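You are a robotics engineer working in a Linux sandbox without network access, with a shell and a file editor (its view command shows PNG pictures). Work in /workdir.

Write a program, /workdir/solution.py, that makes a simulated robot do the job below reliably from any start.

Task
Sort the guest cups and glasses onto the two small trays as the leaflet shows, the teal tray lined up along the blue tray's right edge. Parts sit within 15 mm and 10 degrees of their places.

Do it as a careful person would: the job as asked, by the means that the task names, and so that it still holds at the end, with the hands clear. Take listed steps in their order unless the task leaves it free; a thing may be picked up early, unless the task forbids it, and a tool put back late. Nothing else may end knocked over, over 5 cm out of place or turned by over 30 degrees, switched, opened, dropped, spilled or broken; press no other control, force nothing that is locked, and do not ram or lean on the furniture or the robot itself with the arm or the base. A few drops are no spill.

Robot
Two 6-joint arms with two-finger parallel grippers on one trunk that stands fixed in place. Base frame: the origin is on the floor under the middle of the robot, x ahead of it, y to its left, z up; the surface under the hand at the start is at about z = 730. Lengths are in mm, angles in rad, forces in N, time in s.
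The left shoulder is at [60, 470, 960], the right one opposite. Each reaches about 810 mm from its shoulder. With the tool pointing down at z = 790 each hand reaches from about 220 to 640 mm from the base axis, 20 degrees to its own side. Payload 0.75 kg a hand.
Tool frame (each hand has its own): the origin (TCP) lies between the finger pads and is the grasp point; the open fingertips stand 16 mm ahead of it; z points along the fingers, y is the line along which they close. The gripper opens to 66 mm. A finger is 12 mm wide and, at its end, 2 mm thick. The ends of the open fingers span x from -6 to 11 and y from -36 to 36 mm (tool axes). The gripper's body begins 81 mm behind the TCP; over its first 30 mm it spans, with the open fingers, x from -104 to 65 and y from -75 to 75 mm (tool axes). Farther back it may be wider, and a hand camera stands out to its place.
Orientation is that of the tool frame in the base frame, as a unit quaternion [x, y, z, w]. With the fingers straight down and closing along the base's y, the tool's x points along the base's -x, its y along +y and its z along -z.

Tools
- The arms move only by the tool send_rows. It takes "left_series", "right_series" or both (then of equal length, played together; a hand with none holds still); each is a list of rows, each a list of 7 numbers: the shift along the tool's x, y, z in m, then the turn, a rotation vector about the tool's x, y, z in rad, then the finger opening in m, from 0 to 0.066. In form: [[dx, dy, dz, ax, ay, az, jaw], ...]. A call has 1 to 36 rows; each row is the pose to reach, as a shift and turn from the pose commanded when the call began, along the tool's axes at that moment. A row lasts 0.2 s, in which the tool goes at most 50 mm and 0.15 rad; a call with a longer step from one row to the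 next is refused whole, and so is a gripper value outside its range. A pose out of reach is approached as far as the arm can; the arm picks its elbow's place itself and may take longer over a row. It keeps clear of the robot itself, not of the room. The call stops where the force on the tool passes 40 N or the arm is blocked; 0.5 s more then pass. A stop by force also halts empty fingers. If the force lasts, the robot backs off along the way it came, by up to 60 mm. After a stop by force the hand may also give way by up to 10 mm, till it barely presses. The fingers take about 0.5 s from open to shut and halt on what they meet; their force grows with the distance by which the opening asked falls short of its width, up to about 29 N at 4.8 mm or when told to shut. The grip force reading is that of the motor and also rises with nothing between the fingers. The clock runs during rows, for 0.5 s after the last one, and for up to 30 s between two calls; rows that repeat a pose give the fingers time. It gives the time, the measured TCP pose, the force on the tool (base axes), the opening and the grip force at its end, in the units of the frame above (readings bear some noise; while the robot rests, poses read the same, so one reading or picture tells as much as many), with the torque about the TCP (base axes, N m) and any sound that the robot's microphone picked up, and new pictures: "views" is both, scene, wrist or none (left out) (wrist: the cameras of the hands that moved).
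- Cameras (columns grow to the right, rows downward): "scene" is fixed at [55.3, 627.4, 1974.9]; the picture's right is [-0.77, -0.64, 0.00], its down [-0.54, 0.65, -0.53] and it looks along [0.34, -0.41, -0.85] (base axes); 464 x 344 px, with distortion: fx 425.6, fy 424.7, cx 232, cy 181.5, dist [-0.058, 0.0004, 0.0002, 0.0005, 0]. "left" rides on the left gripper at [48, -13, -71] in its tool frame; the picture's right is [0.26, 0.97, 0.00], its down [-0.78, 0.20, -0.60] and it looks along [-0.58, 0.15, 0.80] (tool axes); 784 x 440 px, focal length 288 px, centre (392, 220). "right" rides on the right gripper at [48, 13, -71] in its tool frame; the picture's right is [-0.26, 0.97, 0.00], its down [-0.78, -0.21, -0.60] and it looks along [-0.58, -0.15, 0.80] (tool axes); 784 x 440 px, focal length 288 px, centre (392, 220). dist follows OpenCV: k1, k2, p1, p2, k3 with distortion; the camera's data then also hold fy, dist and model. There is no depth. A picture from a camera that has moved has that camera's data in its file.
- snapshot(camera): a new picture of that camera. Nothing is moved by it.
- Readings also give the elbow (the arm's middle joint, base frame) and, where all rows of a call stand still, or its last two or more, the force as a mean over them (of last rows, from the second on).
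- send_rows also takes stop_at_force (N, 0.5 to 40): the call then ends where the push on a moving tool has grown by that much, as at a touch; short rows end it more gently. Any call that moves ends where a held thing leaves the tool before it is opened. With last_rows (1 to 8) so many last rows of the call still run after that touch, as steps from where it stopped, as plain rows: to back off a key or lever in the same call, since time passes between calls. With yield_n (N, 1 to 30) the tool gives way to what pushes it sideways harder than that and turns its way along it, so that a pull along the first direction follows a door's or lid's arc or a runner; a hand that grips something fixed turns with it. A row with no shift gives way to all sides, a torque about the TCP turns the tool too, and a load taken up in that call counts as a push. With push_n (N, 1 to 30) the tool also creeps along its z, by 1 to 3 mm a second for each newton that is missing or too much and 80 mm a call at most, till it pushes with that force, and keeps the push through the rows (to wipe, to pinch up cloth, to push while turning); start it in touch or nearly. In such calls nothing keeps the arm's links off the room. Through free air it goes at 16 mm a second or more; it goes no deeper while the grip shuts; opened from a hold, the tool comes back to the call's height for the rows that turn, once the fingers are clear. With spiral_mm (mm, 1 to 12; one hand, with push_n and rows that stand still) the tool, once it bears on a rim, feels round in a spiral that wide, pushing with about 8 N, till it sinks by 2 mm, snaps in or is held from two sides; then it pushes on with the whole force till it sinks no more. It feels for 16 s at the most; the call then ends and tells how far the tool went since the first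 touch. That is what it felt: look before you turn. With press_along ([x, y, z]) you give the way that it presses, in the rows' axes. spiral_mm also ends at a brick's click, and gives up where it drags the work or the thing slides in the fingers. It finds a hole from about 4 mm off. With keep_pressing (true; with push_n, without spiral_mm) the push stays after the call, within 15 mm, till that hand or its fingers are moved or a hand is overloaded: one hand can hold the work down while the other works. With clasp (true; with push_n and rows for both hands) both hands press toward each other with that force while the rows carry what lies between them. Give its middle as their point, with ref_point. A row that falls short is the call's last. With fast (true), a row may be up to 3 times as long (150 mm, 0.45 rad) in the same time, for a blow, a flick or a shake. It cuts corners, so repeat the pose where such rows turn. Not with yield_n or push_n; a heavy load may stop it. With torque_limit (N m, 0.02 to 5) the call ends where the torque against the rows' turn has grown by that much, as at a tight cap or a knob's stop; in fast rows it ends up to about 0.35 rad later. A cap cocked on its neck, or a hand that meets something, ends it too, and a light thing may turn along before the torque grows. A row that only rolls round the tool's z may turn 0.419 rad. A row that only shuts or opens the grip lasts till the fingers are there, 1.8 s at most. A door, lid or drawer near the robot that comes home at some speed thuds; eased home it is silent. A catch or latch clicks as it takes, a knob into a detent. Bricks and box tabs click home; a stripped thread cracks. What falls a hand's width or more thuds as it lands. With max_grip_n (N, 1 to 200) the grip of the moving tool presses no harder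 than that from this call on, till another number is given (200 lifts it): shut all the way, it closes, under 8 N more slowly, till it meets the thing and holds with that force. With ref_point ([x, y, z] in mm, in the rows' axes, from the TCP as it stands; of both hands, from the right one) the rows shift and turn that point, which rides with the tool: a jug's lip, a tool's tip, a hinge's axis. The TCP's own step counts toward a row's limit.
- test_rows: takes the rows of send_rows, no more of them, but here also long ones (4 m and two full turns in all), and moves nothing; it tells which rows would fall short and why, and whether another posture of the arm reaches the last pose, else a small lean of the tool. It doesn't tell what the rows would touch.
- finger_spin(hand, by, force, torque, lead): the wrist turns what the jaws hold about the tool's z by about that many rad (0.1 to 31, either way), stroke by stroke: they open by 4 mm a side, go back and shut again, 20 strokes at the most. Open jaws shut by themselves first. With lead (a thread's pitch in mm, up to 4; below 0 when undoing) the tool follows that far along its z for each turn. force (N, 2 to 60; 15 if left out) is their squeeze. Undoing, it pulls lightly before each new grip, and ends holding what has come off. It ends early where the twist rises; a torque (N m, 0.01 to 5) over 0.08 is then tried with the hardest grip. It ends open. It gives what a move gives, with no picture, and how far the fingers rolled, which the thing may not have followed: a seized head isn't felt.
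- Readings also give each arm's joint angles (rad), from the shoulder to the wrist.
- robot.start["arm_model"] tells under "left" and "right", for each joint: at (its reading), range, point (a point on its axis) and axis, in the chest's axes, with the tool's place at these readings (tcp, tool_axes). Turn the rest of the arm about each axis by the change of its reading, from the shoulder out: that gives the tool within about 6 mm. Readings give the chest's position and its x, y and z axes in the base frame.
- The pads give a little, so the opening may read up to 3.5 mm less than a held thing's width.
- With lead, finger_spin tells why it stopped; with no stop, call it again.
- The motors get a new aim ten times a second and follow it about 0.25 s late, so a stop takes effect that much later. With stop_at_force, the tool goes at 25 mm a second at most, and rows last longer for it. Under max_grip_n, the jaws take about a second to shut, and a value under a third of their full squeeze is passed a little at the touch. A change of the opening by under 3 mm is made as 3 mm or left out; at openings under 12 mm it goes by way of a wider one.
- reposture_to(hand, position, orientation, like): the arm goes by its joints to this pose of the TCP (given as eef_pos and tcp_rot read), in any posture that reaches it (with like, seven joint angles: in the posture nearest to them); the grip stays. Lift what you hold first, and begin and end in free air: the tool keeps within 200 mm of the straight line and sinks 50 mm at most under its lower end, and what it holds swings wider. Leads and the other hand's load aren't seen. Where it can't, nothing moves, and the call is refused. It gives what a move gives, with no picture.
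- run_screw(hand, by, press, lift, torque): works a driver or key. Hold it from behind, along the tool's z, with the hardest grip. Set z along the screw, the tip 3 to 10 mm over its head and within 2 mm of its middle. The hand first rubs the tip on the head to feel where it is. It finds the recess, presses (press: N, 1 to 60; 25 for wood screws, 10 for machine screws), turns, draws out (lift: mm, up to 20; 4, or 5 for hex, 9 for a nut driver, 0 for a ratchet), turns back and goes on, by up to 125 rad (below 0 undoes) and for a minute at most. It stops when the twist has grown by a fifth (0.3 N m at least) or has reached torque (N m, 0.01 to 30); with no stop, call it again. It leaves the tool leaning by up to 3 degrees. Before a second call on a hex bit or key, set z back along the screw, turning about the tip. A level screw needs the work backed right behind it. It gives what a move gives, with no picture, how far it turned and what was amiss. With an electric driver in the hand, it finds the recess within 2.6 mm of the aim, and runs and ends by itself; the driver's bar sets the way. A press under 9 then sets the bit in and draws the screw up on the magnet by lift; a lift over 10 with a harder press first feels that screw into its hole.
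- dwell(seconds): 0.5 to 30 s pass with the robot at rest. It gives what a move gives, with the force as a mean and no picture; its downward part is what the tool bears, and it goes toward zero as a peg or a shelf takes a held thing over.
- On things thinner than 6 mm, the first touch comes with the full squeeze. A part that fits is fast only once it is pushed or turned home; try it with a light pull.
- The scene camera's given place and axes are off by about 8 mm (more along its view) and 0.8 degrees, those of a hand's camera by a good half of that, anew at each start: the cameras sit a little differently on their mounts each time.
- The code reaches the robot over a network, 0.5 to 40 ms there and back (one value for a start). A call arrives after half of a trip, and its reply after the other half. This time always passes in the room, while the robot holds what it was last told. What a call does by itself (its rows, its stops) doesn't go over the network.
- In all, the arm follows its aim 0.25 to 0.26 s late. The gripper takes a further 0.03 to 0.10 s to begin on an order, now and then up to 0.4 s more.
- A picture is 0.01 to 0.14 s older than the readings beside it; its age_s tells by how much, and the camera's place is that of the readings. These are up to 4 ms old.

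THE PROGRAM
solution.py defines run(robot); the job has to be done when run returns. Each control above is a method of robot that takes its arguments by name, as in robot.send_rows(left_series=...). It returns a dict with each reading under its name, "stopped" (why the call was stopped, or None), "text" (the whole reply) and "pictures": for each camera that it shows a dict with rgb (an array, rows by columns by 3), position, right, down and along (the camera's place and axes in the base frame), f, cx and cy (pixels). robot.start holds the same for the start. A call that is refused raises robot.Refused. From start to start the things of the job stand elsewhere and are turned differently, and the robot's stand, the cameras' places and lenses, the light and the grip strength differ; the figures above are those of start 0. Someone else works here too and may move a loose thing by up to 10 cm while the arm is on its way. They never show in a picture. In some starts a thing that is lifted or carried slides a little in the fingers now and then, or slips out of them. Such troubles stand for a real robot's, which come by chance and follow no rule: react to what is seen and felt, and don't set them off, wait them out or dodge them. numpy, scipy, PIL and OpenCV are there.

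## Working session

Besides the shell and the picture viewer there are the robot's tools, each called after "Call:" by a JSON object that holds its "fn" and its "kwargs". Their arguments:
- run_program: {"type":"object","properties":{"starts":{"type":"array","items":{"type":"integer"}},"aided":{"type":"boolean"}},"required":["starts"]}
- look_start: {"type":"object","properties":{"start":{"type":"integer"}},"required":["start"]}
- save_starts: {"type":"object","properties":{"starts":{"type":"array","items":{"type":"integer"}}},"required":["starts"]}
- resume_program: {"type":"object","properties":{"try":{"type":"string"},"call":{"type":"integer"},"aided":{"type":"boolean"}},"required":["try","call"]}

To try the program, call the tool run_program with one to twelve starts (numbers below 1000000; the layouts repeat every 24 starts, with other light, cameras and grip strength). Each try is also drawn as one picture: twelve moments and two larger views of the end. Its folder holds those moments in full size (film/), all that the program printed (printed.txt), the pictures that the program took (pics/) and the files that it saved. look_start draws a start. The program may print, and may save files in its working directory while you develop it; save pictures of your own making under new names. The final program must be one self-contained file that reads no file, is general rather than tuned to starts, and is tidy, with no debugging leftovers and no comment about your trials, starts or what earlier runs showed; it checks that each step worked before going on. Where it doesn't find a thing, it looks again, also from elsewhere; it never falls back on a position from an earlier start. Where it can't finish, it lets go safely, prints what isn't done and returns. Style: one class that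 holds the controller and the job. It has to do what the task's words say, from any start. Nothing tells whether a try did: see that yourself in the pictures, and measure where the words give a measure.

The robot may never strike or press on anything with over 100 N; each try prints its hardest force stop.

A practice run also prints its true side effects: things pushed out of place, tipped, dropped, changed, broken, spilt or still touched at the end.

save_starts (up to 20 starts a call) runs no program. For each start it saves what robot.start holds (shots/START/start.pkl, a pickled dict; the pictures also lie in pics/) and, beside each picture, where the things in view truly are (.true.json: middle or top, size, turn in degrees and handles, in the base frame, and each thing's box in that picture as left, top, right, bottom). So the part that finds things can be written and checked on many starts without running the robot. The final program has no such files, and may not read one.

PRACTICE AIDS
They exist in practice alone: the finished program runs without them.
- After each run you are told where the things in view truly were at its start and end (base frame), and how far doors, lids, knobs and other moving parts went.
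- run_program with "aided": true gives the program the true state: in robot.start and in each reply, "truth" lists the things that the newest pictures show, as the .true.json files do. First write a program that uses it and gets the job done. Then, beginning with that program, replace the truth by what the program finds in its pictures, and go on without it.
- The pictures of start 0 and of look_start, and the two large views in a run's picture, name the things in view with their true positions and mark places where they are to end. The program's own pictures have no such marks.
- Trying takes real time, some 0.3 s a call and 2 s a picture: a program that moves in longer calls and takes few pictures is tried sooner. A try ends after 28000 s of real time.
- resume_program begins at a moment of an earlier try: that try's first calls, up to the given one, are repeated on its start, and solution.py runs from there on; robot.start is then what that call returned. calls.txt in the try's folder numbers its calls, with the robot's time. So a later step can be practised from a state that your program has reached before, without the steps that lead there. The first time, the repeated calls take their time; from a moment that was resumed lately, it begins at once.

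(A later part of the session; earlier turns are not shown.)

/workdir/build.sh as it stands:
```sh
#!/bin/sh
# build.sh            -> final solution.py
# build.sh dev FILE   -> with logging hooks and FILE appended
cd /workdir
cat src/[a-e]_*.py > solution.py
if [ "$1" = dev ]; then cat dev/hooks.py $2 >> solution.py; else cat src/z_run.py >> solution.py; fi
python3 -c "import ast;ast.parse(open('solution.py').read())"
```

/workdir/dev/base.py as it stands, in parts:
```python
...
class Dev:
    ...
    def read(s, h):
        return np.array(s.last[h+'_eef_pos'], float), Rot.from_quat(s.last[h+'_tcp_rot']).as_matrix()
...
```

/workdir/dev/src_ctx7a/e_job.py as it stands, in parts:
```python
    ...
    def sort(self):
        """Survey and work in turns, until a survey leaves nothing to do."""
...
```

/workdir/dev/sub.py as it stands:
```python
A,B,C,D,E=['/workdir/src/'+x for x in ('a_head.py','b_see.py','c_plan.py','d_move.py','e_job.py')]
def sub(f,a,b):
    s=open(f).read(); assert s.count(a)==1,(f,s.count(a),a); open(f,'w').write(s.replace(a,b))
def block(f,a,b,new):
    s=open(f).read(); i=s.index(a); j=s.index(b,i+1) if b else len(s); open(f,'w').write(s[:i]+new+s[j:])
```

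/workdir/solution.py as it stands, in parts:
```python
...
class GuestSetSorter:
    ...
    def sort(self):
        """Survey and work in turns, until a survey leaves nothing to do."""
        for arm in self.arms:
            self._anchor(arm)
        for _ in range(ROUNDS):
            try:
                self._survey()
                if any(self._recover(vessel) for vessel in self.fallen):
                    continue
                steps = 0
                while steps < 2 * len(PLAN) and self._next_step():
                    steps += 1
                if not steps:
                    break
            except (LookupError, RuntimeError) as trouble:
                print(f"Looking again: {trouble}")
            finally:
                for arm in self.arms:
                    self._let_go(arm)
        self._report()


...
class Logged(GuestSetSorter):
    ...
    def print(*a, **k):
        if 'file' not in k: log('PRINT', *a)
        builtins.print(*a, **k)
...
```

View /workdir/v/a.png

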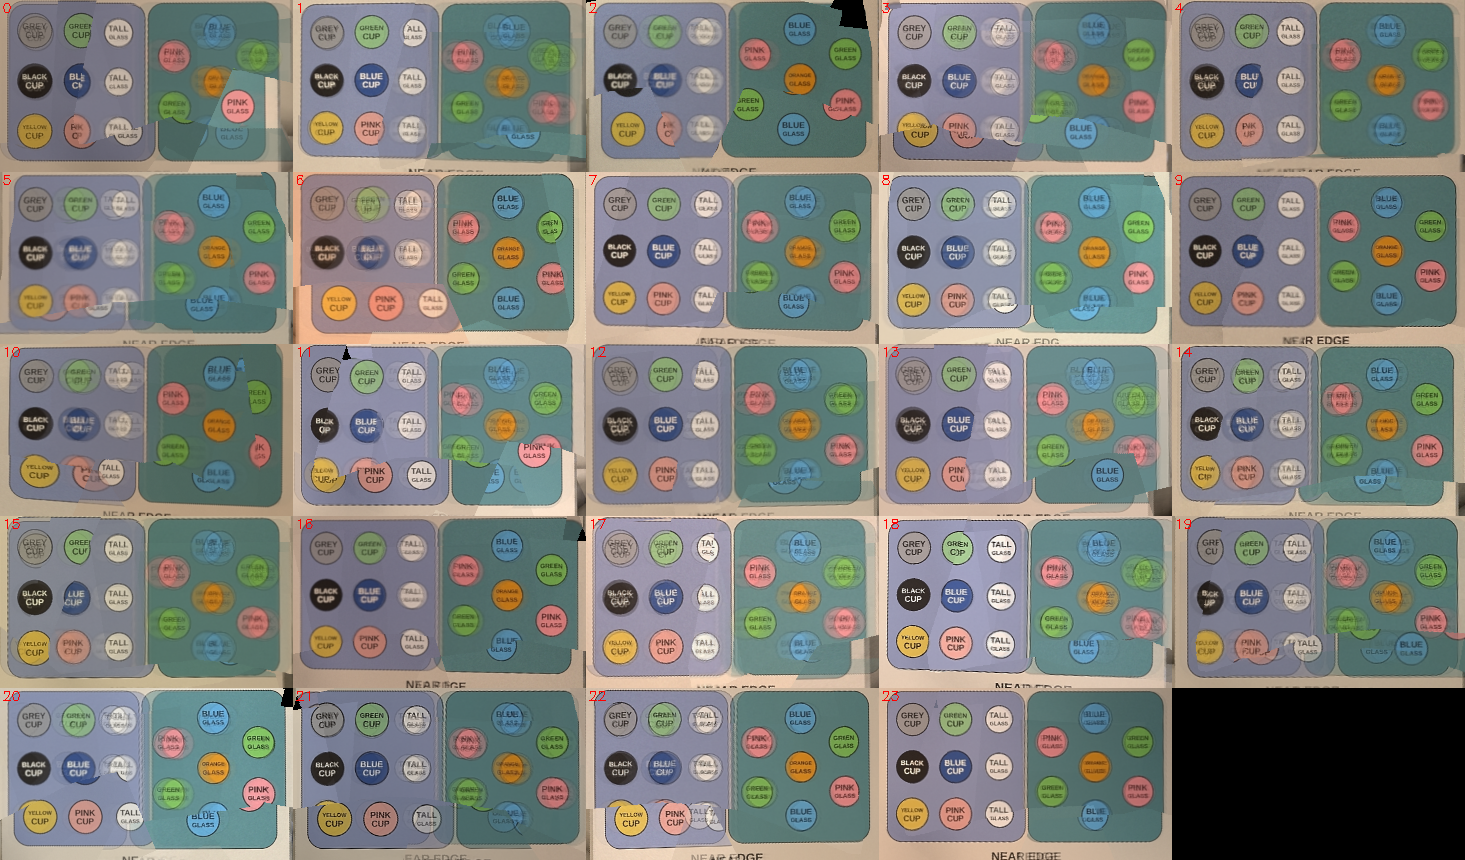

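```bash
cd /workdir/dev; python3 - <<'E'
from sub import *
sub(E,'''            except (LookupError, RuntimeError) as trouble:
                print''','''            except (LookupError, RuntimeError, ValueError) as trouble:
                print''')
E
cd ..; ./build.sh; awk 'length>119 {print FILENAME": "FNR": "length}' solution.py; python3 -m pyflakes solution.py 2>&1 | head; python3 - <<'E'
import ast,re
src=open('/workdir/solution.py').read(); t=ast.parse(src)
names=[n.name for n in ast.walk(t) if isinstance(n,ast.FunctionDef)]
for n in t.body:
    if isinstance(n,ast.Assign):
        names+=[x.id for x in ast.walk(n.targets[0]) if isinstance(x,ast.Name)]
    if isinstance(n,(ast.Import,ast.ImportFrom)): names+=[a.asname or a.name for a in n.names]
print('unused:',[n for n in names if len(re.findall(r'\b'+n+r'\b',src))<2])
print(len(src.split('\n')),'lines'); print(re.findall(r'open\(|pickle|truth|/workdir|print\(.*',src))
E
grep -n "#" solution.py | grep -v "# ----" | cut -c1-150 | head -50; grep -n -i "start [0-9]\|trial\|earlier run" solution.py
```

```text
python3.13: No module named pyflakes
unused: ['run', '__init__']
1546 lines
['print("Not done: the trays were not found, and nothing was sorted.")', 'print("Not done: " + "; ".join(undone) + "." if undone else "Done: all stands as the leaflet shows.")', 'print(f"Looking again: {trouble}")']
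20:# The things of the job.
23:SHAPES = {  # with the fingers' opening round the rim, and how far under the rim a fallen one is gripped
32:# The leaflet: tray, kind and colour, and the place ahead and left of the tray's middle.
48:# Colours as log(R/G), log(B/G) and log(G), each relative to the table's white.
58:# The hand, in tool axes. A finger's y counts outward from half the opening.
60:FINGER = [  # sections: z, least and most x, least and most y
64:FINGER_EDGES = [  # the straight edges that the hand's camera sees against the room
69:HAND_BOXES = [  # opposite corners: rail, wrist, top bracket, camera
74:# The arms.
77:LOWEST_UPPER_ARM = 0.165  # its slope a little before the shoulder's end stop
78:NEAREST_X = 262.0  # of an upright tool at the table's height; any nearer, the hand meets the robot's base
79:ERROR_SPREAD = np.array([0.015, 0.01, 0.015, 0.045, 0.035, 0.035,  # joint zeros
80:                         5.0, 3.0, 2.0, 0.01, 0.01,  # the shoulder's shift and tilt
81:                         0.003, 0.003])  # the camera's tilt
82:JOINT_SAG = np.array([0.0, 0.022, 0.009, 0.0, 0.001, 0.0])  # with the wrist 500 mm out
84:FAST, SLOW = 30.0, 8.0  # mm a row
86:# Where the left hand looks from: x, y, z, azimuth and tilt (degrees). The right one mirrors it.
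92:AREA = (200.0, 860.0, -580.0, 580.0)  # the part of the table that is searched: x from, to, y from, to
93:RIGHT_LIMIT = -660.0  # for the hands; on the left, where other things stand, they keep close to the vessels
94:LEAST_SUPPORT = 0.3  # the share of a thing's outline that has to show where it is thought to be
95:FIRST_SUPPORT = {"cup": 0.3, "tall": 0.74, "dimpled": 0.55}  # the same for a vessel that is not known yet
96:LEAST_MATCH = 0.34  # of a fallen vessel's outline with the directions of the edges seen
98:# Handling.
99:GRIPS = np.array([  # tilt in degrees, depth under the rim, how far toward the fingertips, cost
107:SLANTS = np.radians([35, 45, 55, 70, 80, 90, 105, 120, 135])  # of the fingers to a fallen vessel's axis
```

```bash
cd /workdir; cp -r src dev/src_ctx7b; cp solution.py dev/final_7b.py; md5sum solution.py
```

```text
64d3402c04ba853a665451af14f364c7  solution.py
```

Call:
{"fn": "run_program", "kwargs": {"starts": [200,201,202,203,204,205,206,207,208,209,210,211]}}

```text
start 200: the program ran to its end; ended at 648 s after 251 calls; force stops 0; side effects: none; picture: runs/024_start200/film.png
truly, at the start (base frame, mm): small tray middle [514.0, 125.0, 739.0], turned -97.0 degrees; small tray middle [519.0, -153.0, 739.0], turned -88.0 degrees; guest cup middle [511.0, 325.0, 766.0], turned -50.0 degrees; guest cup middle [318.0, 397.0, 766.0], turned 116.0 degrees; guest cup middle [618.0, -331.0, 766.0], turned 49.0 degrees; guest cup middle [775.0, 312.0, 766.0], turned -73.0 degrees; guest cup middle [686.0, 352.0, 766.0], turned 67.0 degrees; guest cup middle [428.0, -443.0, 766.0], turned 144.0 degrees; tall guest glass middle [601.0, 423.0, 780.0], turned 95.0 degrees; tall guest glass middle [508.0, -352.0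, 780.0], turned 131.0 degrees; tall guest glass middle [594.0, -437.0, 780.0], turned -178.0 degrees; dimpled guest glass middle [377.0, -330.0, 758.0], turned -158.0 degrees; dimpled guest glass middle [521.0, 430.0, 758.0], turned 42.0 degrees; dimpled guest glass middle [712.0, -447.0, 758.0], turned 100.0 degrees; dimpled guest glass middle [715.0, -356.0, 758.0], turned 168.0 degrees; dimpled guest glass middle [596.0, 325.0, 758.0], turned 33.0 degrees
truly, at the end (base frame, mm): small tray middle [514.0, 125.0, 739.0], turned -97.0 degrees; small tray middle [485.0, -116.0, 739.0], turned -98.0 degrees; guest cup middle [603.0, 187.0, 770.0], turned -81.0 degrees; guest cup middle [595.0, 115.0, 770.0], turned 57.0 degrees; guest cup middle [521.0, 200.0, 770.0], turned 165.0 degrees; guest cup middle [515.0, 122.0, 770.0], turned -33.0 degrees; guest cup middle [444.0, 207.0, 770.0], turned 45.0 degrees; guest cup middle [436.0, 136.0, 770.0], turned -106.0 degrees; tall guest glass middle [589.0, 42.0, 784.0], turned 46.0 degrees; tall guest glass middle [428.0, 62.0, 784.0], turned -179.0 degrees; tall guest glass middle [506.0, 53.0, 784.0], turned -172.0 degrees; dimpled guest glass middle [434.0, -184.0, 762.0], turned -138.0 degrees; dimpled guest glass middle [454.0, -39.0, 762.0], turned 1.0 degrees; dimpled guest glass middle [569.0, -128.0, 762.0], turned 150.0 degrees; dimpled guest glass middle [487.0, -116.0, 762.0], turned -152.0 degrees; dimpled guest glass middle [404.0, -105.0, 762.0], turned 23.0 degrees
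Done: all stands as the leaflet shows.

start 201: the program ran to its end; ended at 723 s after 268 calls; force stops 0; side effects: none; picture: runs/024_start201/film.png
truly, at the start (base frame, mm): small tray middle [557.0, 113.0, 739.0], turned -90.0 degrees; small tray middle [524.0, -172.0, 739.0], turned -91.0 degrees; guest cup middle [508.0, 305.0, 766.0], turned -48.0 degrees; guest cup middle [343.0, 419.0, 766.0], turned 131.0 degrees; guest cup middle [600.0, -352.0, 766.0], turned 43.0 degrees; guest cup middle [712.0, 420.0, 766.0], turned -73.0 degrees; guest cup middle [701.0, 330.0, 766.0], turned 64.0 degrees; guest cup middle [362.0, -437.0, 766.0], turned 167.0 degrees; tall guest glass middle [602.0, 450.0, 780.0], turned 79.0 degrees; tall guest glass middle [506.0, -341.0, 780.0], turned 118.0 degrees; tall guest glass middle [604.0, -429.0, 780.0], turned -179.0 degrees; dimpled guest glass middle [415.0, -349.0, 758.0], turned 179.0 degrees; dimpled guest glass middle [510.0, 412.0, 758.0], turned 37.0 degrees; dimpled guest glass middle [714.0, -445.0, 758.0], turned 110.0 degrees; dimpled guest glass middle [751.0, -361.0, 758.0], turned 157.0 degrees; dimpled guest glass middle [595.0, 320.0, 758.0], turned 50.0 degrees
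truly, at the end (base frame, mm): small tray middle [557.0, 113.0, 739.0], turned -90.0 degrees; small tray middle [556.0, -129.0, 739.0], turned -91.0 degrees; guest cup middle [640.0, 187.0, 770.0], turned -65.0 degrees; guest cup middle [641.0, 112.0, 770.0], turned 49.0 degrees; guest cup middle [558.0, 187.0, 770.0], turned 103.0 degrees; guest cup middle [556.0, 112.0, 770.0], turned -103.0 degrees; guest cup middle [478.0, 185.0, 770.0], turned 64.0 degrees; guest cup middle [478.0, 112.0, 770.0], turned -84.0 degrees; tall guest glass middle [635.0, 37.0, 784.0], turned 0.0 degrees; tall guest glass middle [477.0, 43.0, 784.0], turned 128.0 degrees; tall guest glass middle [557.0, 39.0, 784.0], turned -179.0 degrees; dimpled guest glass middle [513.0, -202.0, 762.0], turned -171.0 degrees; dimpled guest glass middle [518.0, -54.0, 762.0], turned -43.0 degrees; dimpled guest glass middle [639.0, -128.0, 762.0], turned 146.0 degrees; dimpled guest glass middle [555.0, -128.0, 762.0], turned 138.0 degrees; dimpled guest glass middle [473.0, -125.0, 762.0], turned -41.0 degrees
Looking again: the teal tray is not where it was
Done: all stands as the leaflet shows.

start 202: the program ran to its end; ended at 677 s after 255 calls; force stops 0; side effects: none; picture: runs/024_start202/film.png
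truly, at the start (base frame, mm): small tray middle [503.0, 138.0, 739.0], turned -95.0 degrees; small tray middle [523.0, -152.0, 739.0], turned -92.0 degrees; guest cup middle [477.0, 323.0, 766.0], turned -34.0 degrees; guest cup middle [386.0, 430.0, 766.0], turned 73.0 degrees; guest cup middle [610.0, -337.0, 766.0], turned 21.0 degrees; guest cup middle [775.0, 398.0, 766.0], turned -70.0 degrees; guest cup middle [670.0, 351.0, 766.0], turned 44.0 degrees; guest cup middle [389.0, -379.0, 766.0], turned 159.0 degrees; tall guest glass middle [590.0, 406.0, 780.0], turned 93.0 degrees; tall guest glass middle [506.0, -342.0, 780.0], turned 133.0 degrees; tall guest glass middle [595.0, -444.0, 780.0], turned -171.0 degrees; dimpled guest glass middle [310.0, -286.0, 758.0], turned 152.0 degrees; dimpled guest glass middle [510.0, 424.0, 758.0], turned 31.0 degrees; dimpled guest glass middle [788.0, -369.0, 758.0], turned 92.0 degrees; dimpled guest glass middle [709.0, -380.0, 758.0], turned -178.0 degrees; dimpled guest glass middle [699.0, 209.0, 758.0], turned 59.0 degrees
truly, at the end (base frame, mm): small tray middle [503.0, 138.0, 739.0], turned -95.0 degrees; small tray middle [484.0, -103.0, 739.0], turned -96.0 degrees; guest cup middle [591.0, 203.0, 770.0], turned -64.0 degrees; guest cup middle [587.0, 128.0, 770.0], turned 5.0 degrees; guest cup middle [511.0, 211.0, 770.0], turned 81.0 degrees; guest cup middle [504.0, 136.0, 770.0], turned -39.0 degrees; guest cup middle [430.0, 218.0, 770.0], turned 23.0 degrees; guest cup middle [425.0, 141.0, 770.0], turned -102.0 degrees; tall guest glass middle [577.0, 57.0, 784.0], turned 64.0 degrees; tall guest glass middle [495.0, 66.0, 784.0], turned 123.0 degrees; tall guest glass middle [419.0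, 71.0, 784.0], turned -111.0 degrees; dimpled guest glass middle [435.0, -171.0, 762.0], turned 153.0 degrees; dimpled guest glass middle [451.0, -27.0, 762.0], turned -18.0 degrees; dimpled guest glass middle [568.0, -111.0, 762.0], turned 160.0 degrees; dimpled guest glass middle [485.0, -101.0, 762.0], turned 153.0 degrees; dimpled guest glass middle [401.0, -93.0, 762.0], turned 19.0 degrees
Looking again: the pink dimpled glass is not where it was
Done: all stands as the leaflet shows.

start 203: the program ran to its end; ended at 1066 s after 373 calls; force stops 0; side effects: none; picture: runs/024_start203/film.png
truly, at the start (base frame, mm): small tray middle [542.0, 133.0, 739.0], turned -84.0 degrees; small tray middle [513.0, -144.0, 739.0], turned -89.0 degrees; guest cup middle [484.0, 321.0, 766.0], turned -43.0 degrees; guest cup middle [427.0, 459.0, 766.0], turned 116.0 degrees; guest cup middle [637.0, -351.0, 766.0], turned 14.0 degrees; guest cup middle [771.0, 349.0, 766.0], turned -87.0 degrees; guest cup middle [678.0, 320.0, 766.0], turned 51.0 degrees; guest cup middle [350.0, -435.0, 766.0], turned 158.0 degrees; tall guest glass middle [602.0, 443.0, 780.0], turned 126.0 degrees; tall guest glass middle [507.0, -352.0, 780.0], turned 131.0 degrees; tall guest glass middle [588.0, -434.0, 780.0], turned -170.0 degrees; dimpled guest glass middle [368.0, -349.0, 758.0], turned 171.0 degrees; dimpled guest glass middle [518.0, 424.0, 758.0], turned 27.0 degrees; dimpled guest glass middle [768.0, -429.0, 758.0], turned 72.0 degrees; dimpled guest glass middle [741.0, -325.0, 758.0], turned -165.0 degrees; dimpled guest glass middle [595.0, 320.0, 758.0], turned 50.0 degrees
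truly, at the end (base frame, mm): small tray middle [542.0, 133.0, 739.0], turned -84.0 degrees; small tray middle [567.0, -106.0, 739.0], turned -85.0 degrees; guest cup middle [617.0, 214.0, 770.0], turned -63.0 degrees; guest cup middle [625.0, 140.0, 770.0], turned 36.0 degrees; guest cup middle [536.0, 205.0, 770.0], turned 163.0 degrees; guest cup middle [544.0, 133.0, 770.0], turned -37.0 degrees; guest cup middle [457.0, 199.0, 770.0], turned 32.0 degrees; guest cup middle [464.0, 124.0, 770.0], turned 149.0 degrees; tall guest glass middle [631.0, 65.0, 784.0], turned 56.0 degrees; tall guest glass middle [471.0, 55.0, 784.0], turned -169.0 degrees; tall guest glass middle [550.0, 59.0, 784.0], turned -114.0 degrees; dimpled guest glass middle [533.0, -184.0, 762.0], turned -179.0 degrees; dimpled guest glass middle [521.0, -41.0, 762.0], turned -63.0 degrees; dimpled guest glass middle [649.0, -95.0, 762.0], turned 102.0 degrees; dimpled guest glass middle [569.0, -108.0, 762.0], turned -144.0 degrees; dimpled guest glass middle [485.0, -113.0, 762.0], turned -36.0 degrees
Looking again: the arm stopped short: stopped in row 9 (right hand): the held thing left the tool; the commanded pose is now the measured one
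Done: all stands as the leaflet shows.

start 204: the program ran to its end; ended at 684 s after 256 calls; force stops 0; side effects: none; picture: runs/024_start204/film.png
truly, at the start (base frame, mm): small tray middle [492.0, 128.0, 739.0], turned -97.0 degrees; small tray middle [621.0, -162.0, 739.0], turned -91.0 degrees; guest cup middle [581.0, 314.0, 766.0], turned -84.0 degrees; guest cup middle [289.0, 377.0, 766.0], turned 86.0 degrees; guest cup middle [633.0, -354.0, 766.0], turned 24.0 degrees; guest cup middle [709.0, 409.0, 766.0], turned -88.0 degrees; guest cup middle [715.0, 324.0, 766.0], turned 73.0 degrees; guest cup middle [307.0, -422.0, 766.0], turned 174.0 degrees; tall guest glass middle [592.0, 448.0, 780.0], turned 96.0 degrees; tall guest glass middle [507.0, -338.0, 780.0], turned 126.0 degrees; tall guest glass middle [588.0, -450.0, 780.0], turned -174.0 degrees; dimpled guest glass middle [288.0, -247.0, 758.0], turned 147.0 degrees; dimpled guest glass middle [514.0, 447.0, 758.0], turned 38.0 degrees; dimpled guest glass middle [716.0, -443.0, 758.0], turned 117.0 degrees; dimpled guest glass middle [735.0, -344.0, 758.0], turned -151.0 degrees; dimpled guest glass middle [691.0, 219.0, 758.0], turned 26.0 degrees
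truly, at the end (base frame, mm): small tray middle [492.0, 128.0, 739.0], turned -97.0 degrees; small tray middle [464.0, -112.0, 739.0], turned -97.0 degrees; guest cup middle [580.0, 191.0, 770.0], turned -114.0 degrees; guest cup middle [572.0, 119.0, 770.0], turned 126.0 degrees; guest cup middle [501.0, 199.0, 770.0], turned 74.0 degrees; guest cup middle [492.0, 128.0, 770.0], turned -108.0 degrees; guest cup middle [424.0, 211.0, 770.0], turned 13.0 degrees; guest cup middle [414.0, 138.0, 770.0], turned 154.0 degrees; tall guest glass middle [568.0, 42.0, 784.0], turned 46.0 degrees; tall guest glass middle [405.0, 66.0, 784.0], turned 166.0 degrees; tall guest glass middle [488.0, 53.0, 784.0], turned -95.0 degrees; dimpled guest glass middle [411.0, -181.0, 762.0], turned 146.0 degrees; dimpled guest glass middle [433.0, -35.0, 762.0], turned -1.0 degrees; dimpled guest glass middle [547.0, -122.0, 762.0], turned 166.0 degrees; dimpled guest glass middle [464.0, -111.0, 762.0], turned -161.0 degrees; dimpled guest glass middle [381.0, -104.0, 762.0], turned 25.0 degrees
Looking again: the green dimpled glass is not where it was
Done: all stands as the leaflet shows.

start 205: the program ran to its end; ended at 694 s after 257 calls; force stops 0; side effects: none; picture: runs/024_start205/film.png
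truly, at the start (base frame, mm): small tray middle [495.0, 130.0, 739.0], turned -98.0 degrees; small tray middle [532.0, -152.0, 739.0], turned -94.0 degrees; guest cup middle [503.0, 315.0, 766.0], turned -84.0 degrees; guest cup middle [426.0, 448.0, 766.0], turned 82.0 degrees; guest cup middle [681.0, -359.0, 766.0], turned 31.0 degrees; guest cup middle [722.0, 428.0, 766.0], turned -84.0 degrees; guest cup middle [678.0, 320.0, 766.0], turned 51.0 degrees; guest cup middle [382.0, -427.0, 766.0], turned 165.0 degrees; tall guest glass middle [606.0, 423.0, 780.0], turned 89.0 degrees; tall guest glass middle [505.0, -338.0, 780.0], turned 126.0 degrees; tall guest glass middle [597.0, -448.0, 780.0], turned -152.0 degrees; dimpled guest glass middle [414.0, -347.0, 758.0], turned 178.0 degrees; dimpled guest glass middle [521.0, 418.0, 758.0], turned 55.0 degrees; dimpled guest glass middle [776.0, -391.0, 758.0], turned 109.0 degrees; dimpled guest glass middle [770.0, -267.0, 758.0], turned 155.0 degrees; dimpled guest glass middle [595.0, 320.0, 758.0], turned 50.0 degrees
truly, at the end (base frame, mm): small tray middle [495.0, 130.0, 739.0], turned -98.0 degrees; small tray middle [461.0, -110.0, 739.0], turned -99.0 degrees; guest cup middle [587.0, 192.0, 770.0], turned -114.0 degrees; guest cup middle [576.0, 116.0, 770.0], turned 32.0 degrees; guest cup middle [504.0, 202.0, 770.0], turned 83.0 degrees; guest cup middle [495.0, 129.0, 770.0], turned -124.0 degrees; guest cup middle [427.0, 212.0, 770.0], turned 31.0 degrees; guest cup middle [415.0, 141.0, 770.0], turned -95.0 degrees; tall guest glass middle [563.0, 44.0, 784.0], turned 49.0 degrees; tall guest glass middle [405.0, 68.0, 784.0], turned 165.0 degrees; tall guest glass middle [483.0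, 58.0, 784.0], turned -106.0 degrees; dimpled guest glass middle [409.0, -177.0, 762.0], turned -172.0 degrees; dimpled guest glass middle [434.0, -35.0, 762.0], turned 5.0 degrees; dimpled guest glass middle [544.0, -123.0, 762.0], turned 179.0 degrees; dimpled guest glass middle [461.0, -110.0, 762.0], turned 125.0 degrees; dimpled guest glass middle [382.0, -100.0, 762.0], turned 10.0 degrees
Looking again: the black cup is not where it was
Done: all stands as the leaflet shows.

start 206: the program ran to its end; ended at 691 s after 262 calls; force stops 0; side effects: none; picture: runs/024_start206/film.png
truly, at the start (base frame, mm): small tray middle [493.0, 136.0, 739.0], turned -92.0 degrees; small tray middle [495.0, -164.0, 739.0], turned -98.0 degrees; guest cup middle [466.0, 324.0, 766.0], turned -52.0 degrees; guest cup middle [406.0, 455.0, 766.0], turned 103.0 degrees; guest cup middle [621.0, -369.0, 766.0], turned 14.0 degrees; guest cup middle [728.0, 412.0, 766.0], turned -93.0 degrees; guest cup middle [742.0, 304.0, 766.0], turned 40.0 degrees; guest cup middle [414.0, -443.0, 766.0], turned 147.0 degrees; tall guest glass middle [605.0, 437.0, 780.0], turned 96.0 degrees; tall guest glass middle [507.0, -352.0, 780.0], turned 131.0 degrees; tall guest glass middle [598.0, -456.0, 780.0], turned -148.0 degrees; dimpled guest glass middle [390.0, -351.0, 758.0], turned 174.0 degrees; dimpled guest glass middle [510.0, 412.0, 758.0], turned 37.0 degrees; dimpled guest glass middle [776.0, -320.0, 758.0], turned 113.0 degrees; dimpled guest glass middle [684.0, -276.0, 758.0], turned 172.0 degrees; dimpled guest glass middle [694.0, 195.0, 758.0], turned 41.0 degrees
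truly, at the end (base frame, mm): small tray middle [493.0, 136.0, 739.0], turned -92.0 degrees; small tray middle [486.0, -108.0, 739.0], turned -93.0 degrees; guest cup middle [577.0, 205.0, 770.0], turned -82.0 degrees; guest cup middle [574.0, 133.0, 770.0], turned 74.0 degrees; guest cup middle [496.0, 211.0, 770.0], turned 74.0 degrees; guest cup middle [493.0, 137.0, 770.0], turned -133.0 degrees; guest cup middle [415.0, 210.0, 770.0], turned 68.0 degrees; guest cup middle [413.0, 138.0, 770.0], turned -104.0 degrees; tall guest glass middle [572.0, 59.0, 784.0], turned 57.0 degrees; tall guest glass middle [413.0, 67.0, 784.0], turned 171.0 degrees; tall guest glass middle [491.0, 60.0, 784.0], turned -128.0 degrees; dimpled guest glass middle [439.0, -181.0, 762.0], turned -146.0 degrees; dimpled guest glass middle [446.0, -32.0, 762.0], turned -14.0 degrees; dimpled guest glass middle [569.0, -111.0, 762.0], turned -178.0 degrees; dimpled guest glass middle [485.0, -106.0, 762.0], turned -158.0 degrees; dimpled guest glass middle [402.0, -104.0, 762.0], turned 20.0 degrees
Looking again: the green dimpled glass is not where it was
Done: all stands as the leaflet shows.

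start 207: the program ran to its end; ended at 660 s after 250 calls; force stops 0; side effects: none; picture: runs/024_start207/film.png
truly, at the start (base frame, mm): small tray middle [511.0, 121.0, 739.0], turned -91.0 degrees; small tray middle [515.0, -159.0, 739.0], turned -99.0 degrees; guest cup middle [477.0, 324.0, 766.0], turned -39.0 degrees; guest cup middle [426.0, 420.0, 766.0], turned 93.0 degrees; guest cup middle [597.0, -353.0, 766.0], turned 41.0 degrees; guest cup middle [547.0, 502.0, 766.0], turned -108.0 degrees; guest cup middle [692.0, 290.0, 766.0], turned 74.0 degrees; guest cup middle [416.0, -415.0, 766.0], turned 132.0 degrees; tall guest glass middle [602.0, 422.0, 780.0], turned 89.0 degrees; tall guest glass middle [508.0, -352.0, 780.0], turned 131.0 degrees; tall guest glass middle [603.0, -435.0, 780.0], turned -171.0 degrees; dimpled guest glass middle [311.0, -350.0, 758.0], turned 174.0 degrees; dimpled guest glass middle [510.0, 412.0, 758.0], turned 37.0 degrees; dimpled guest glass middle [800.0, -388.0, 758.0], turned 79.0 degrees; dimpled guest glass middle [762.0, -252.0, 758.0], turned -164.0 degrees; dimpled guest glass middle [595.0, 320.0, 758.0], turned 50.0 degrees
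truly, at the end (base frame, mm): small tray middle [511.0, 121.0, 739.0], turned -91.0 degrees; small tray middle [509.0, -123.0, 739.0], turned -92.0 degrees; guest cup middle [596.0, 191.0, 770.0], turned -67.0 degrees; guest cup middle [593.0, 119.0, 770.0], turned 93.0 degrees; guest cup middle [512.0, 194.0, 770.0], turned 103.0 degrees; guest cup middle [511.0, 120.0, 770.0], turned -137.0 degrees; guest cup middle [434.0, 197.0, 770.0], turned 25.0 degrees; guest cup middle [434.0, 121.0, 770.0], turned -116.0 degrees; tall guest glass middle [591.0, 45.0, 784.0], turned 69.0 degrees; tall guest glass middle [430.0, 50.0, 784.0], turned 171.0 degrees; tall guest glass middle [510.0, 49.0, 784.0], turned -151.0 degrees; dimpled guest glass middle [466.0, -196.0, 762.0], turned 173.0 degrees; dimpled guest glass middle [471.0, -48.0, 762.0], turned -52.0 degrees; dimpled guest glass middle [592.0, -125.0, 762.0], turned 60.0 degrees; dimpled guest glass middle [511.0, -124.0, 762.0], turned 166.0 degrees; dimpled guest glass middle [427.0, -118.0, 762.0], turned -31.0 degrees
Done: all stands as the leaflet shows.

start 208: the program ran to its end; ended at 700 s after 263 calls; force stops 0; side effects: none; picture: runs/024_start208/film.png
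truly, at the start (base frame, mm): small tray middle [531.0, 131.0, 739.0], turned -85.0 degrees; small tray middle [501.0, -139.0, 739.0], turned -91.0 degrees; guest cup middle [511.0, 325.0, 766.0], turned -50.0 degrees; guest cup middle [349.0, 426.0, 766.0], turned 143.0 degrees; guest cup middle [607.0, -320.0, 766.0], turned 27.0 degrees; guest cup middle [768.0, 389.0, 766.0], turned -86.0 degrees; guest cup middle [748.0, 276.0, 766.0], turned 39.0 degrees; guest cup middle [425.0, -342.0, 766.0], turned 157.0 degrees; tall guest glass middle [593.0, 460.0, 780.0], turned 95.0 degrees; tall guest glass middle [507.0, -352.0, 780.0], turned 131.0 degrees; tall guest glass middle [596.0, -438.0, 780.0], turned -157.0 degrees; dimpled guest glass middle [332.0, -368.0, 758.0], turned -156.0 degrees; dimpled guest glass middle [510.0, 412.0, 758.0], turned 37.0 degrees; dimpled guest glass middle [679.0, -445.0, 758.0], turned 111.0 degrees; dimpled guest glass middle [725.0, -335.0, 758.0], turned -151.0 degrees; dimpled guest glass middle [595.0, 320.0, 758.0], turned 50.0 degrees
truly, at the end (base frame, mm): small tray middle [532.0, 131.0, 739.0], turned -85.0 degrees; small tray middle [554.0, -110.0, 739.0], turned -85.0 degrees; guest cup middle [606.0, 210.0, 770.0], turned -71.0 degrees; guest cup middle [615.0, 135.0, 770.0], turned 165.0 degrees; guest cup middle [524.0, 202.0, 770.0], turned 92.0 degrees; guest cup middle [533.0, 129.0, 770.0], turned -117.0 degrees; guest cup middle [444.0, 197.0, 770.0], turned 79.0 degrees; guest cup middle [452.0, 120.0, 770.0], turned -104.0 degrees; tall guest glass middle [618.0, 62.0, 784.0], turned 25.0 degrees; tall guest glass middle [457.0, 48.0, 784.0], turned -169.0 degrees; tall guest glass middle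 [535.0, 59.0, 784.0], turned -157.0 degrees; dimpled guest glass middle [520.0, -188.0, 762.0], turned -146.0 degrees; dimpled guest glass middle [507.0, -41.0, 762.0], turned -43.0 degrees; dimpled guest glass middle [635.0, -102.0, 762.0], turned 140.0 degrees; dimpled guest glass middle [552.0, -111.0, 762.0], turned -122.0 degrees; dimpled guest glass middle [473.0, -115.0, 762.0], turned 71.0 degrees
Looking again: the blue cup is not where it was
Done: all stands as the leaflet shows.

start 209: the program ran to its end; ended at 637 s after 239 calls; force stops 0; side effects: none; picture: runs/024_start209/film.png
truly, at the start (base frame, mm): small tray middle [524.0, 123.0, 739.0], turned -91.0 degrees; small tray middle [472.0, -164.0, 739.0], turned -91.0 degrees; guest cup middle [509.0, 297.0, 766.0], turned -43.0 degrees; guest cup middle [438.0, 472.0, 766.0], turned 91.0 degrees; guest cup middle [609.0, -363.0, 766.0], turned 37.0 degrees; guest cup middle [670.0, 408.0, 766.0], turned -89.0 degrees; guest cup middle [695.0, 323.0, 766.0], turned 55.0 degrees; guest cup middle [285.0, -437.0, 766.0], turned 165.0 degrees; tall guest glass middle [594.0, 411.0, 780.0], turned 106.0 degrees; tall guest glass middle [508.0, -352.0, 780.0], turned 131.0 degrees; tall guest glass middle [593.0, -448.0, 780.0], turned -159.0 degrees; dimpled guest glass middle [327.0, -349.0, 758.0], turned 165.0 degrees; dimpled guest glass middle [514.0, 447.0, 758.0], turned 9.0 degrees; dimpled guest glass middle [771.0, -421.0, 758.0], turned 84.0 degrees; dimpled guest glass middle [691.0, -226.0, 758.0], turned -176.0 degrees; dimpled guest glass middle [595.0, 320.0, 758.0], turned 50.0 degrees
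truly, at the end (base frame, mm): small tray middle [524.0, 123.0, 739.0], turned -91.0 degrees; small tray middle [520.0, -118.0, 739.0], turned -91.0 degrees; guest cup middle [607.0, 194.0, 770.0], turned -63.0 degrees; guest cup middle [609.0, 120.0, 770.0], turned 31.0 degrees; guest cup middle [524.0, 196.0, 770.0], turned 97.0 degrees; guest cup middle [526.0, 120.0, 770.0], turned -118.0 degrees; guest cup middle [447.0, 196.0, 770.0], turned 15.0 degrees; guest cup middle [443.0, 125.0, 770.0], turned 155.0 degrees; tall guest glass middle [602.0, 45.0, 784.0], turned 96.0 degrees; tall guest glass middle [526.0, 47.0, 784.0], turned -149.0 degrees; tall guest glass middle [443.0, 52.0, 784.0], turned -110.0 degrees; dimpled guest glass middle [478.0, -190.0, 762.0], turned 175.0 degrees; dimpled guest glass middle [482.0, -44.0, 762.0], turned -81.0 degrees; dimpled guest glass middle [605.0, -121.0, 762.0], turned 144.0 degrees; dimpled guest glass middle [519.0, -118.0, 762.0], turned -175.0 degrees; dimpled guest glass middle [435.0, -116.0, 762.0], turned 40.0 degrees
Done: all stands as the leaflet shows.

start 210: the program ran to its end; ended at 811 s after 305 calls; force stops 0; side effects: none; picture: runs/024_start210/film.png
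truly, at the start (base frame, mm): small tray middle [557.0, 189.0, 739.0], turned -86.0 degrees; small tray middle [568.0, -106.0, 739.0], turned -83.0 degrees; guest cup middle [511.0, 375.0, 766.0], turned -50.0 degrees; guest cup middle [357.0, 441.0, 766.0], turned 137.0 degrees; guest cup middle [607.0, -299.0, 766.0], turned 31.0 degrees; guest cup middle [803.0, 429.0, 766.0], turned -117.0 degrees; guest cup middle [703.0, 411.0, 766.0], turned 75.0 degrees; guest cup middle [401.0, -384.0, 766.0], turned 120.0 degrees; tall guest glass middle [607.0, 457.0, 780.0], turned 78.0 degrees; tall guest glass middle [510.0, -294.0, 780.0], turned 130.0 degrees; tall guest glass middle [594.0, -390.0, 780.0], turned -160.0 degrees; dimpled guest glass middle [315.0, -290.0, 758.0], turned -152.0 degrees; dimpled guest glass middle [528.0, 503.0, 758.0], turned 29.0 degrees; dimpled guest glass middle [728.0, -390.0, 758.0], turned 81.0 degrees; dimpled guest glass middle [701.0, -302.0, 758.0], turned 179.0 degrees; dimpled guest glass middle [595.0, 370.0, 758.0], turned 50.0 degrees
truly, at the end (base frame, mm): small tray middle [557.0, 189.0, 739.0], turned -86.0 degrees; small tray middle [576.0, -54.0, 739.0], turned -87.0 degrees; guest cup middle [634.0, 268.0, 770.0], turned -81.0 degrees; guest cup middle [638.0, 193.0, 770.0], turned 77.0 degrees; guest cup middle [552.0, 263.0, 770.0], turned 101.0 degrees; guest cup middle [557.0, 188.0, 770.0], turned -87.0 degrees; guest cup middle [474.0, 259.0, 770.0], turned 45.0 degrees; guest cup middle [477.0, 184.0, 770.0], turned 179.0 degrees; tall guest glass middle [643.0, 118.0, 784.0], turned 56.0 degrees; tall guest glass middle [485.0, 109.0, 784.0], turned 110.0 degrees; tall guest glass middle [561.0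, 113.0, 784.0], turned -80.0 degrees; dimpled guest glass middle [539.0, -132.0, 762.0], turned -122.0 degrees; dimpled guest glass middle [532.0, 18.0, 762.0], turned -21.0 degrees; dimpled guest glass middle [663.0, -49.0, 762.0], turned 110.0 degrees; dimpled guest glass middle [576.0, -54.0, 762.0], turned -162.0 degrees; dimpled guest glass middle [494.0, -60.0, 762.0], turned 10.0 degrees
Looking again: the green dimpled glass is not where it was
Done: all stands as the leaflet shows.

start 211: the program ran to its end; ended at 778 s after 273 calls; force stops 0; side effects: none; picture: runs/024_start211/film.png
truly, at the start (base frame, mm): small tray middle [532.0, 143.0, 739.0], turned -91.0 degrees; small tray middle [452.0, -160.0, 739.0], turned -97.0 degrees; guest cup middle [489.0, 318.0, 766.0], turned -50.0 degrees; guest cup middle [383.0, 408.0, 766.0], turned 109.0 degrees; guest cup middle [598.0, -350.0, 766.0], turned 34.0 degrees; guest cup middle [697.0, 438.0, 766.0], turned -60.0 degrees; guest cup middle [705.0, 308.0, 766.0], turned 89.0 degrees; guest cup middle [376.0, -424.0, 766.0], turned 163.0 degrees; tall guest glass middle [592.0, 447.0, 780.0], turned 91.0 degrees; tall guest glass middle [507.0, -350.0, 780.0], turned 143.0 degrees; tall guest glass middle [593.0, -433.0, 780.0], turned -166.0 degrees; dimpled guest glass middle [403.0, -340.0, 758.0], turned 166.0 degrees; dimpled guest glass middle [510.0, 412.0, 758.0], turned 37.0 degrees; dimpled guest glass middle [778.0, -366.0, 758.0], turned 65.0 degrees; dimpled guest glass middle [695.0, -397.0, 758.0], turned 171.0 degrees; dimpled guest glass middle [595.0, 320.0, 758.0], turned 50.0 degrees
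truly, at the end (base frame, mm): small tray middle [532.0, 143.0, 739.0], turned -91.0 degrees; small tray middle [529.0, -96.0, 739.0], turned -91.0 degrees; guest cup middle [616.0, 213.0, 770.0], turned -80.0 degrees; guest cup middle [612.0, 143.0, 770.0], turned 129.0 degrees; guest cup middle [534.0, 217.0, 770.0], turned 93.0 degrees; guest cup middle [531.0, 142.0, 770.0], turned -90.0 degrees; guest cup middle [454.0, 220.0, 770.0], turned 40.0 degrees; guest cup middle [454.0, 145.0, 770.0], turned -97.0 degrees; tall guest glass middle [612.0, 67.0, 784.0], turned 21.0 degrees; tall guest glass middle [452.0, 69.0, 784.0], turned -157.0 degrees; tall guest glass middle [531.0, 70.0, 784.0], turned -166.0 degrees; dimpled guest glass middle [487.0, -168.0, 762.0], turned -164.0 degrees; dimpled guest glass middle [493.0, -21.0, 762.0], turned -42.0 degrees; dimpled guest glass middle [772.0, -259.0, 755.0], turned 106.0 degrees; dimpled guest glass middle [531.0, -96.0, 762.0], turned -159.0 degrees; dimpled guest glass middle [446.0, -95.0, 762.0], turned -30.0 degrees
Looking again: the arm stopped short: stopped in row 9 (right hand): the held thing left the tool; the commanded pose is now the measured one
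Not done: no blue dimpled glass stands at (83, 0) on the teal tray.
```

```bash
cd /workdir/dev; cat > meas.py <<'E'
import sys,math,numpy as np
# line: start | blue x y yaw | teal x y yaw | 14 vessel x y in the truth's order
B=[(80,74),(80,0),(0,74),(0,0),(-80,74),(-80,0)]; T=[(80,-74),(0,-74),(-80,-74)]
D=[[(42,74),(-42,-74)],[(42,-74),(-42,74)],[(83,0),(-83,0)],[(0,0)],[(83,0),(-83,0)]]
for l in open(sys.argv[1]):
    n=[float(x) for x in l.split()]; s=int(n[0]); b,t,v=n[1:4],n[4:7],np.array(n[7:]).reshape(-1,2)
    def loc(tr,p):
        a=math.radians(tr[2]+90); d=np.subtract(p,tr[:2]); return np.array([d@(math.cos(a),math.sin(a)),d@(-math.sin(a),math.cos(a))])
    e=[math.dist(loc(b,p),q) for p,q in zip(v,B)]+[min(math.dist(loc(b,p),q) for q in T) for p in v[6:9]]+[min(math.dist(loc(t,p),q) for q in Q) for p,Q in zip(v[9:],D)]
    print(s,'teal off %.1f mm %.0f deg'%(math.dist(loc(b,t[:2]),(0,-240)),t[2]-b[2]),'| worst vessels',np.sort(e)[::-1][:2].round(1))
E
cat > t024.txt <<'E'
200 514 125 -97 485 -116 -98 603 187 595 115 521 200 515 122 444 207 436 136 589 42 428 62 506 53 434 -184 454 -39 569 -128 487 -116 404 -105
201 557 113 -90 556 -129 -91 640 187 641 112 558 187 556 112 478 185 478 112 635 37 477 43 557 39 513 -202 518 -54 639 -128 555 -128 473 -125
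202 503 138 -95 484 -103 -96 591 203 587 128 511 211 504 136 430 218 425 141 577 57 495 66 419 71 435 -171 451 -27 568 -111 485 -101 401 -93
203 542 133 -84 567 -106 -85 617 214 625 140 536 205 544 133 457 199 464 124 631 65 471 55 550 59 533 -184 521 -41 649 -95 569 -108 485 -113
204 492 128 -97 464 -112 -97 580 191 572 119 501 199 492 128 424 211 414 138 568 42 405 66 488 53 411 -181 433 -35 547 -122 464 -111 381 -104
205 495 130 -98 461 -110 -99 587 192 576 116 504 202 495 129 427 212 415 141 563 44 405 68 483 58 409 -177 434 -35 544 -123 461 -110 382 -100
206 493 136 -92 486 -108 -93 577 205 574 133 496 211 493 137 415 210 413 138 572 59 413 67 491 60 439 -181 446 -32 569 -111 485 -106 402 -104
207 511 121 -91 509 -123 -92 596 191 593 119 512 194 511 120 434 197 434 121 591 45 430 50 510 49 466 -196 471 -48 592 -125 511 -124 427 -118
208 532 131 -85 554 -110 -85 606 210 615 135 524 202 533 129 444 197 452 120 618 62 457 48 535 59 520 -188 507 -41 635 -102 552 -111 473 -115
209 524 123 -91 520 -118 -91 607 194 609 120 524 196 526 120 447 196 443 125 602 45 526 47 443 52 478 -190 482 -44 605 -121 519 -118 435 -116
210 557 189 -86 576 -54 -87 634 268 638 193 552 263 557 188 474 259 477 184 643 118 485 109 561 113 539 -132 532 18 663 -49 576 -54 494 -60
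211 532 143 -91 529 -96 -91 616 213 612 143 534 217 531 142 454 220 454 145 612 67 452 69 531 70 487 -168 493 -21 772 -259 531 -96 446 -95
E
python3 meas.py t024.txt; ls ../runs/024_start211/pics | tail -8; cat ../runs/024_start211/calls.txt | sed -n '1,3p' | cut -c1-200; cat ../runs/024_start211/pics/$(ls ../runs/024_start211/pics | grep json | tail -1)
```

```text
200 teal off 2.8 mm -1 deg | worst vessels [4.6 3.2]
201 teal off 2.2 mm -1 deg | worst vessels [4.1 4. ]
202 teal off 2.7 mm -1 deg | worst vessels [5.3 4.3]
203 teal off 0.3 mm -1 deg | worst vessels [5.6 4. ]
204 teal off 2.2 mm 0 deg | worst vessels [6.3 5.3]
205 teal off 2.4 mm -1 deg | worst vessels [5.5 4.2]
206 teal off 4.4 mm -1 deg | worst vessels [3.3 2.8]
207 teal off 4.6 mm -1 deg | worst vessels [4.5 3.3]
208 teal off 2.2 mm 0 deg | worst vessels [4.4 4. ]
209 teal off 1.1 mm 0 deg | worst vessels [5.3 3.9]
210 teal off 4.2 mm -1 deg | worst vessels [4.2 2.9]
211 teal off 1.5 mm 0 deg | worst vessels [227.4   4.7]
317_left.json
317_left.png
317_right.json
317_right.png
318_left.json
318_left.png
318_right.json
318_right.png
1 0.8 s reposture_to
2 1.6 s reposture_to
3 4.4 s send_rows
{"position": [344.5, -179.0, 1101.4], "right": [0.4578, 0.8889, 0.0168], "down": [0.6598, -0.3524, 0.6637], "along": [0.5959, -0.2928, -0.7478], "f": 287.6, "cx": 392.0, "cy": 220.0, "age_s": 0.028}
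```

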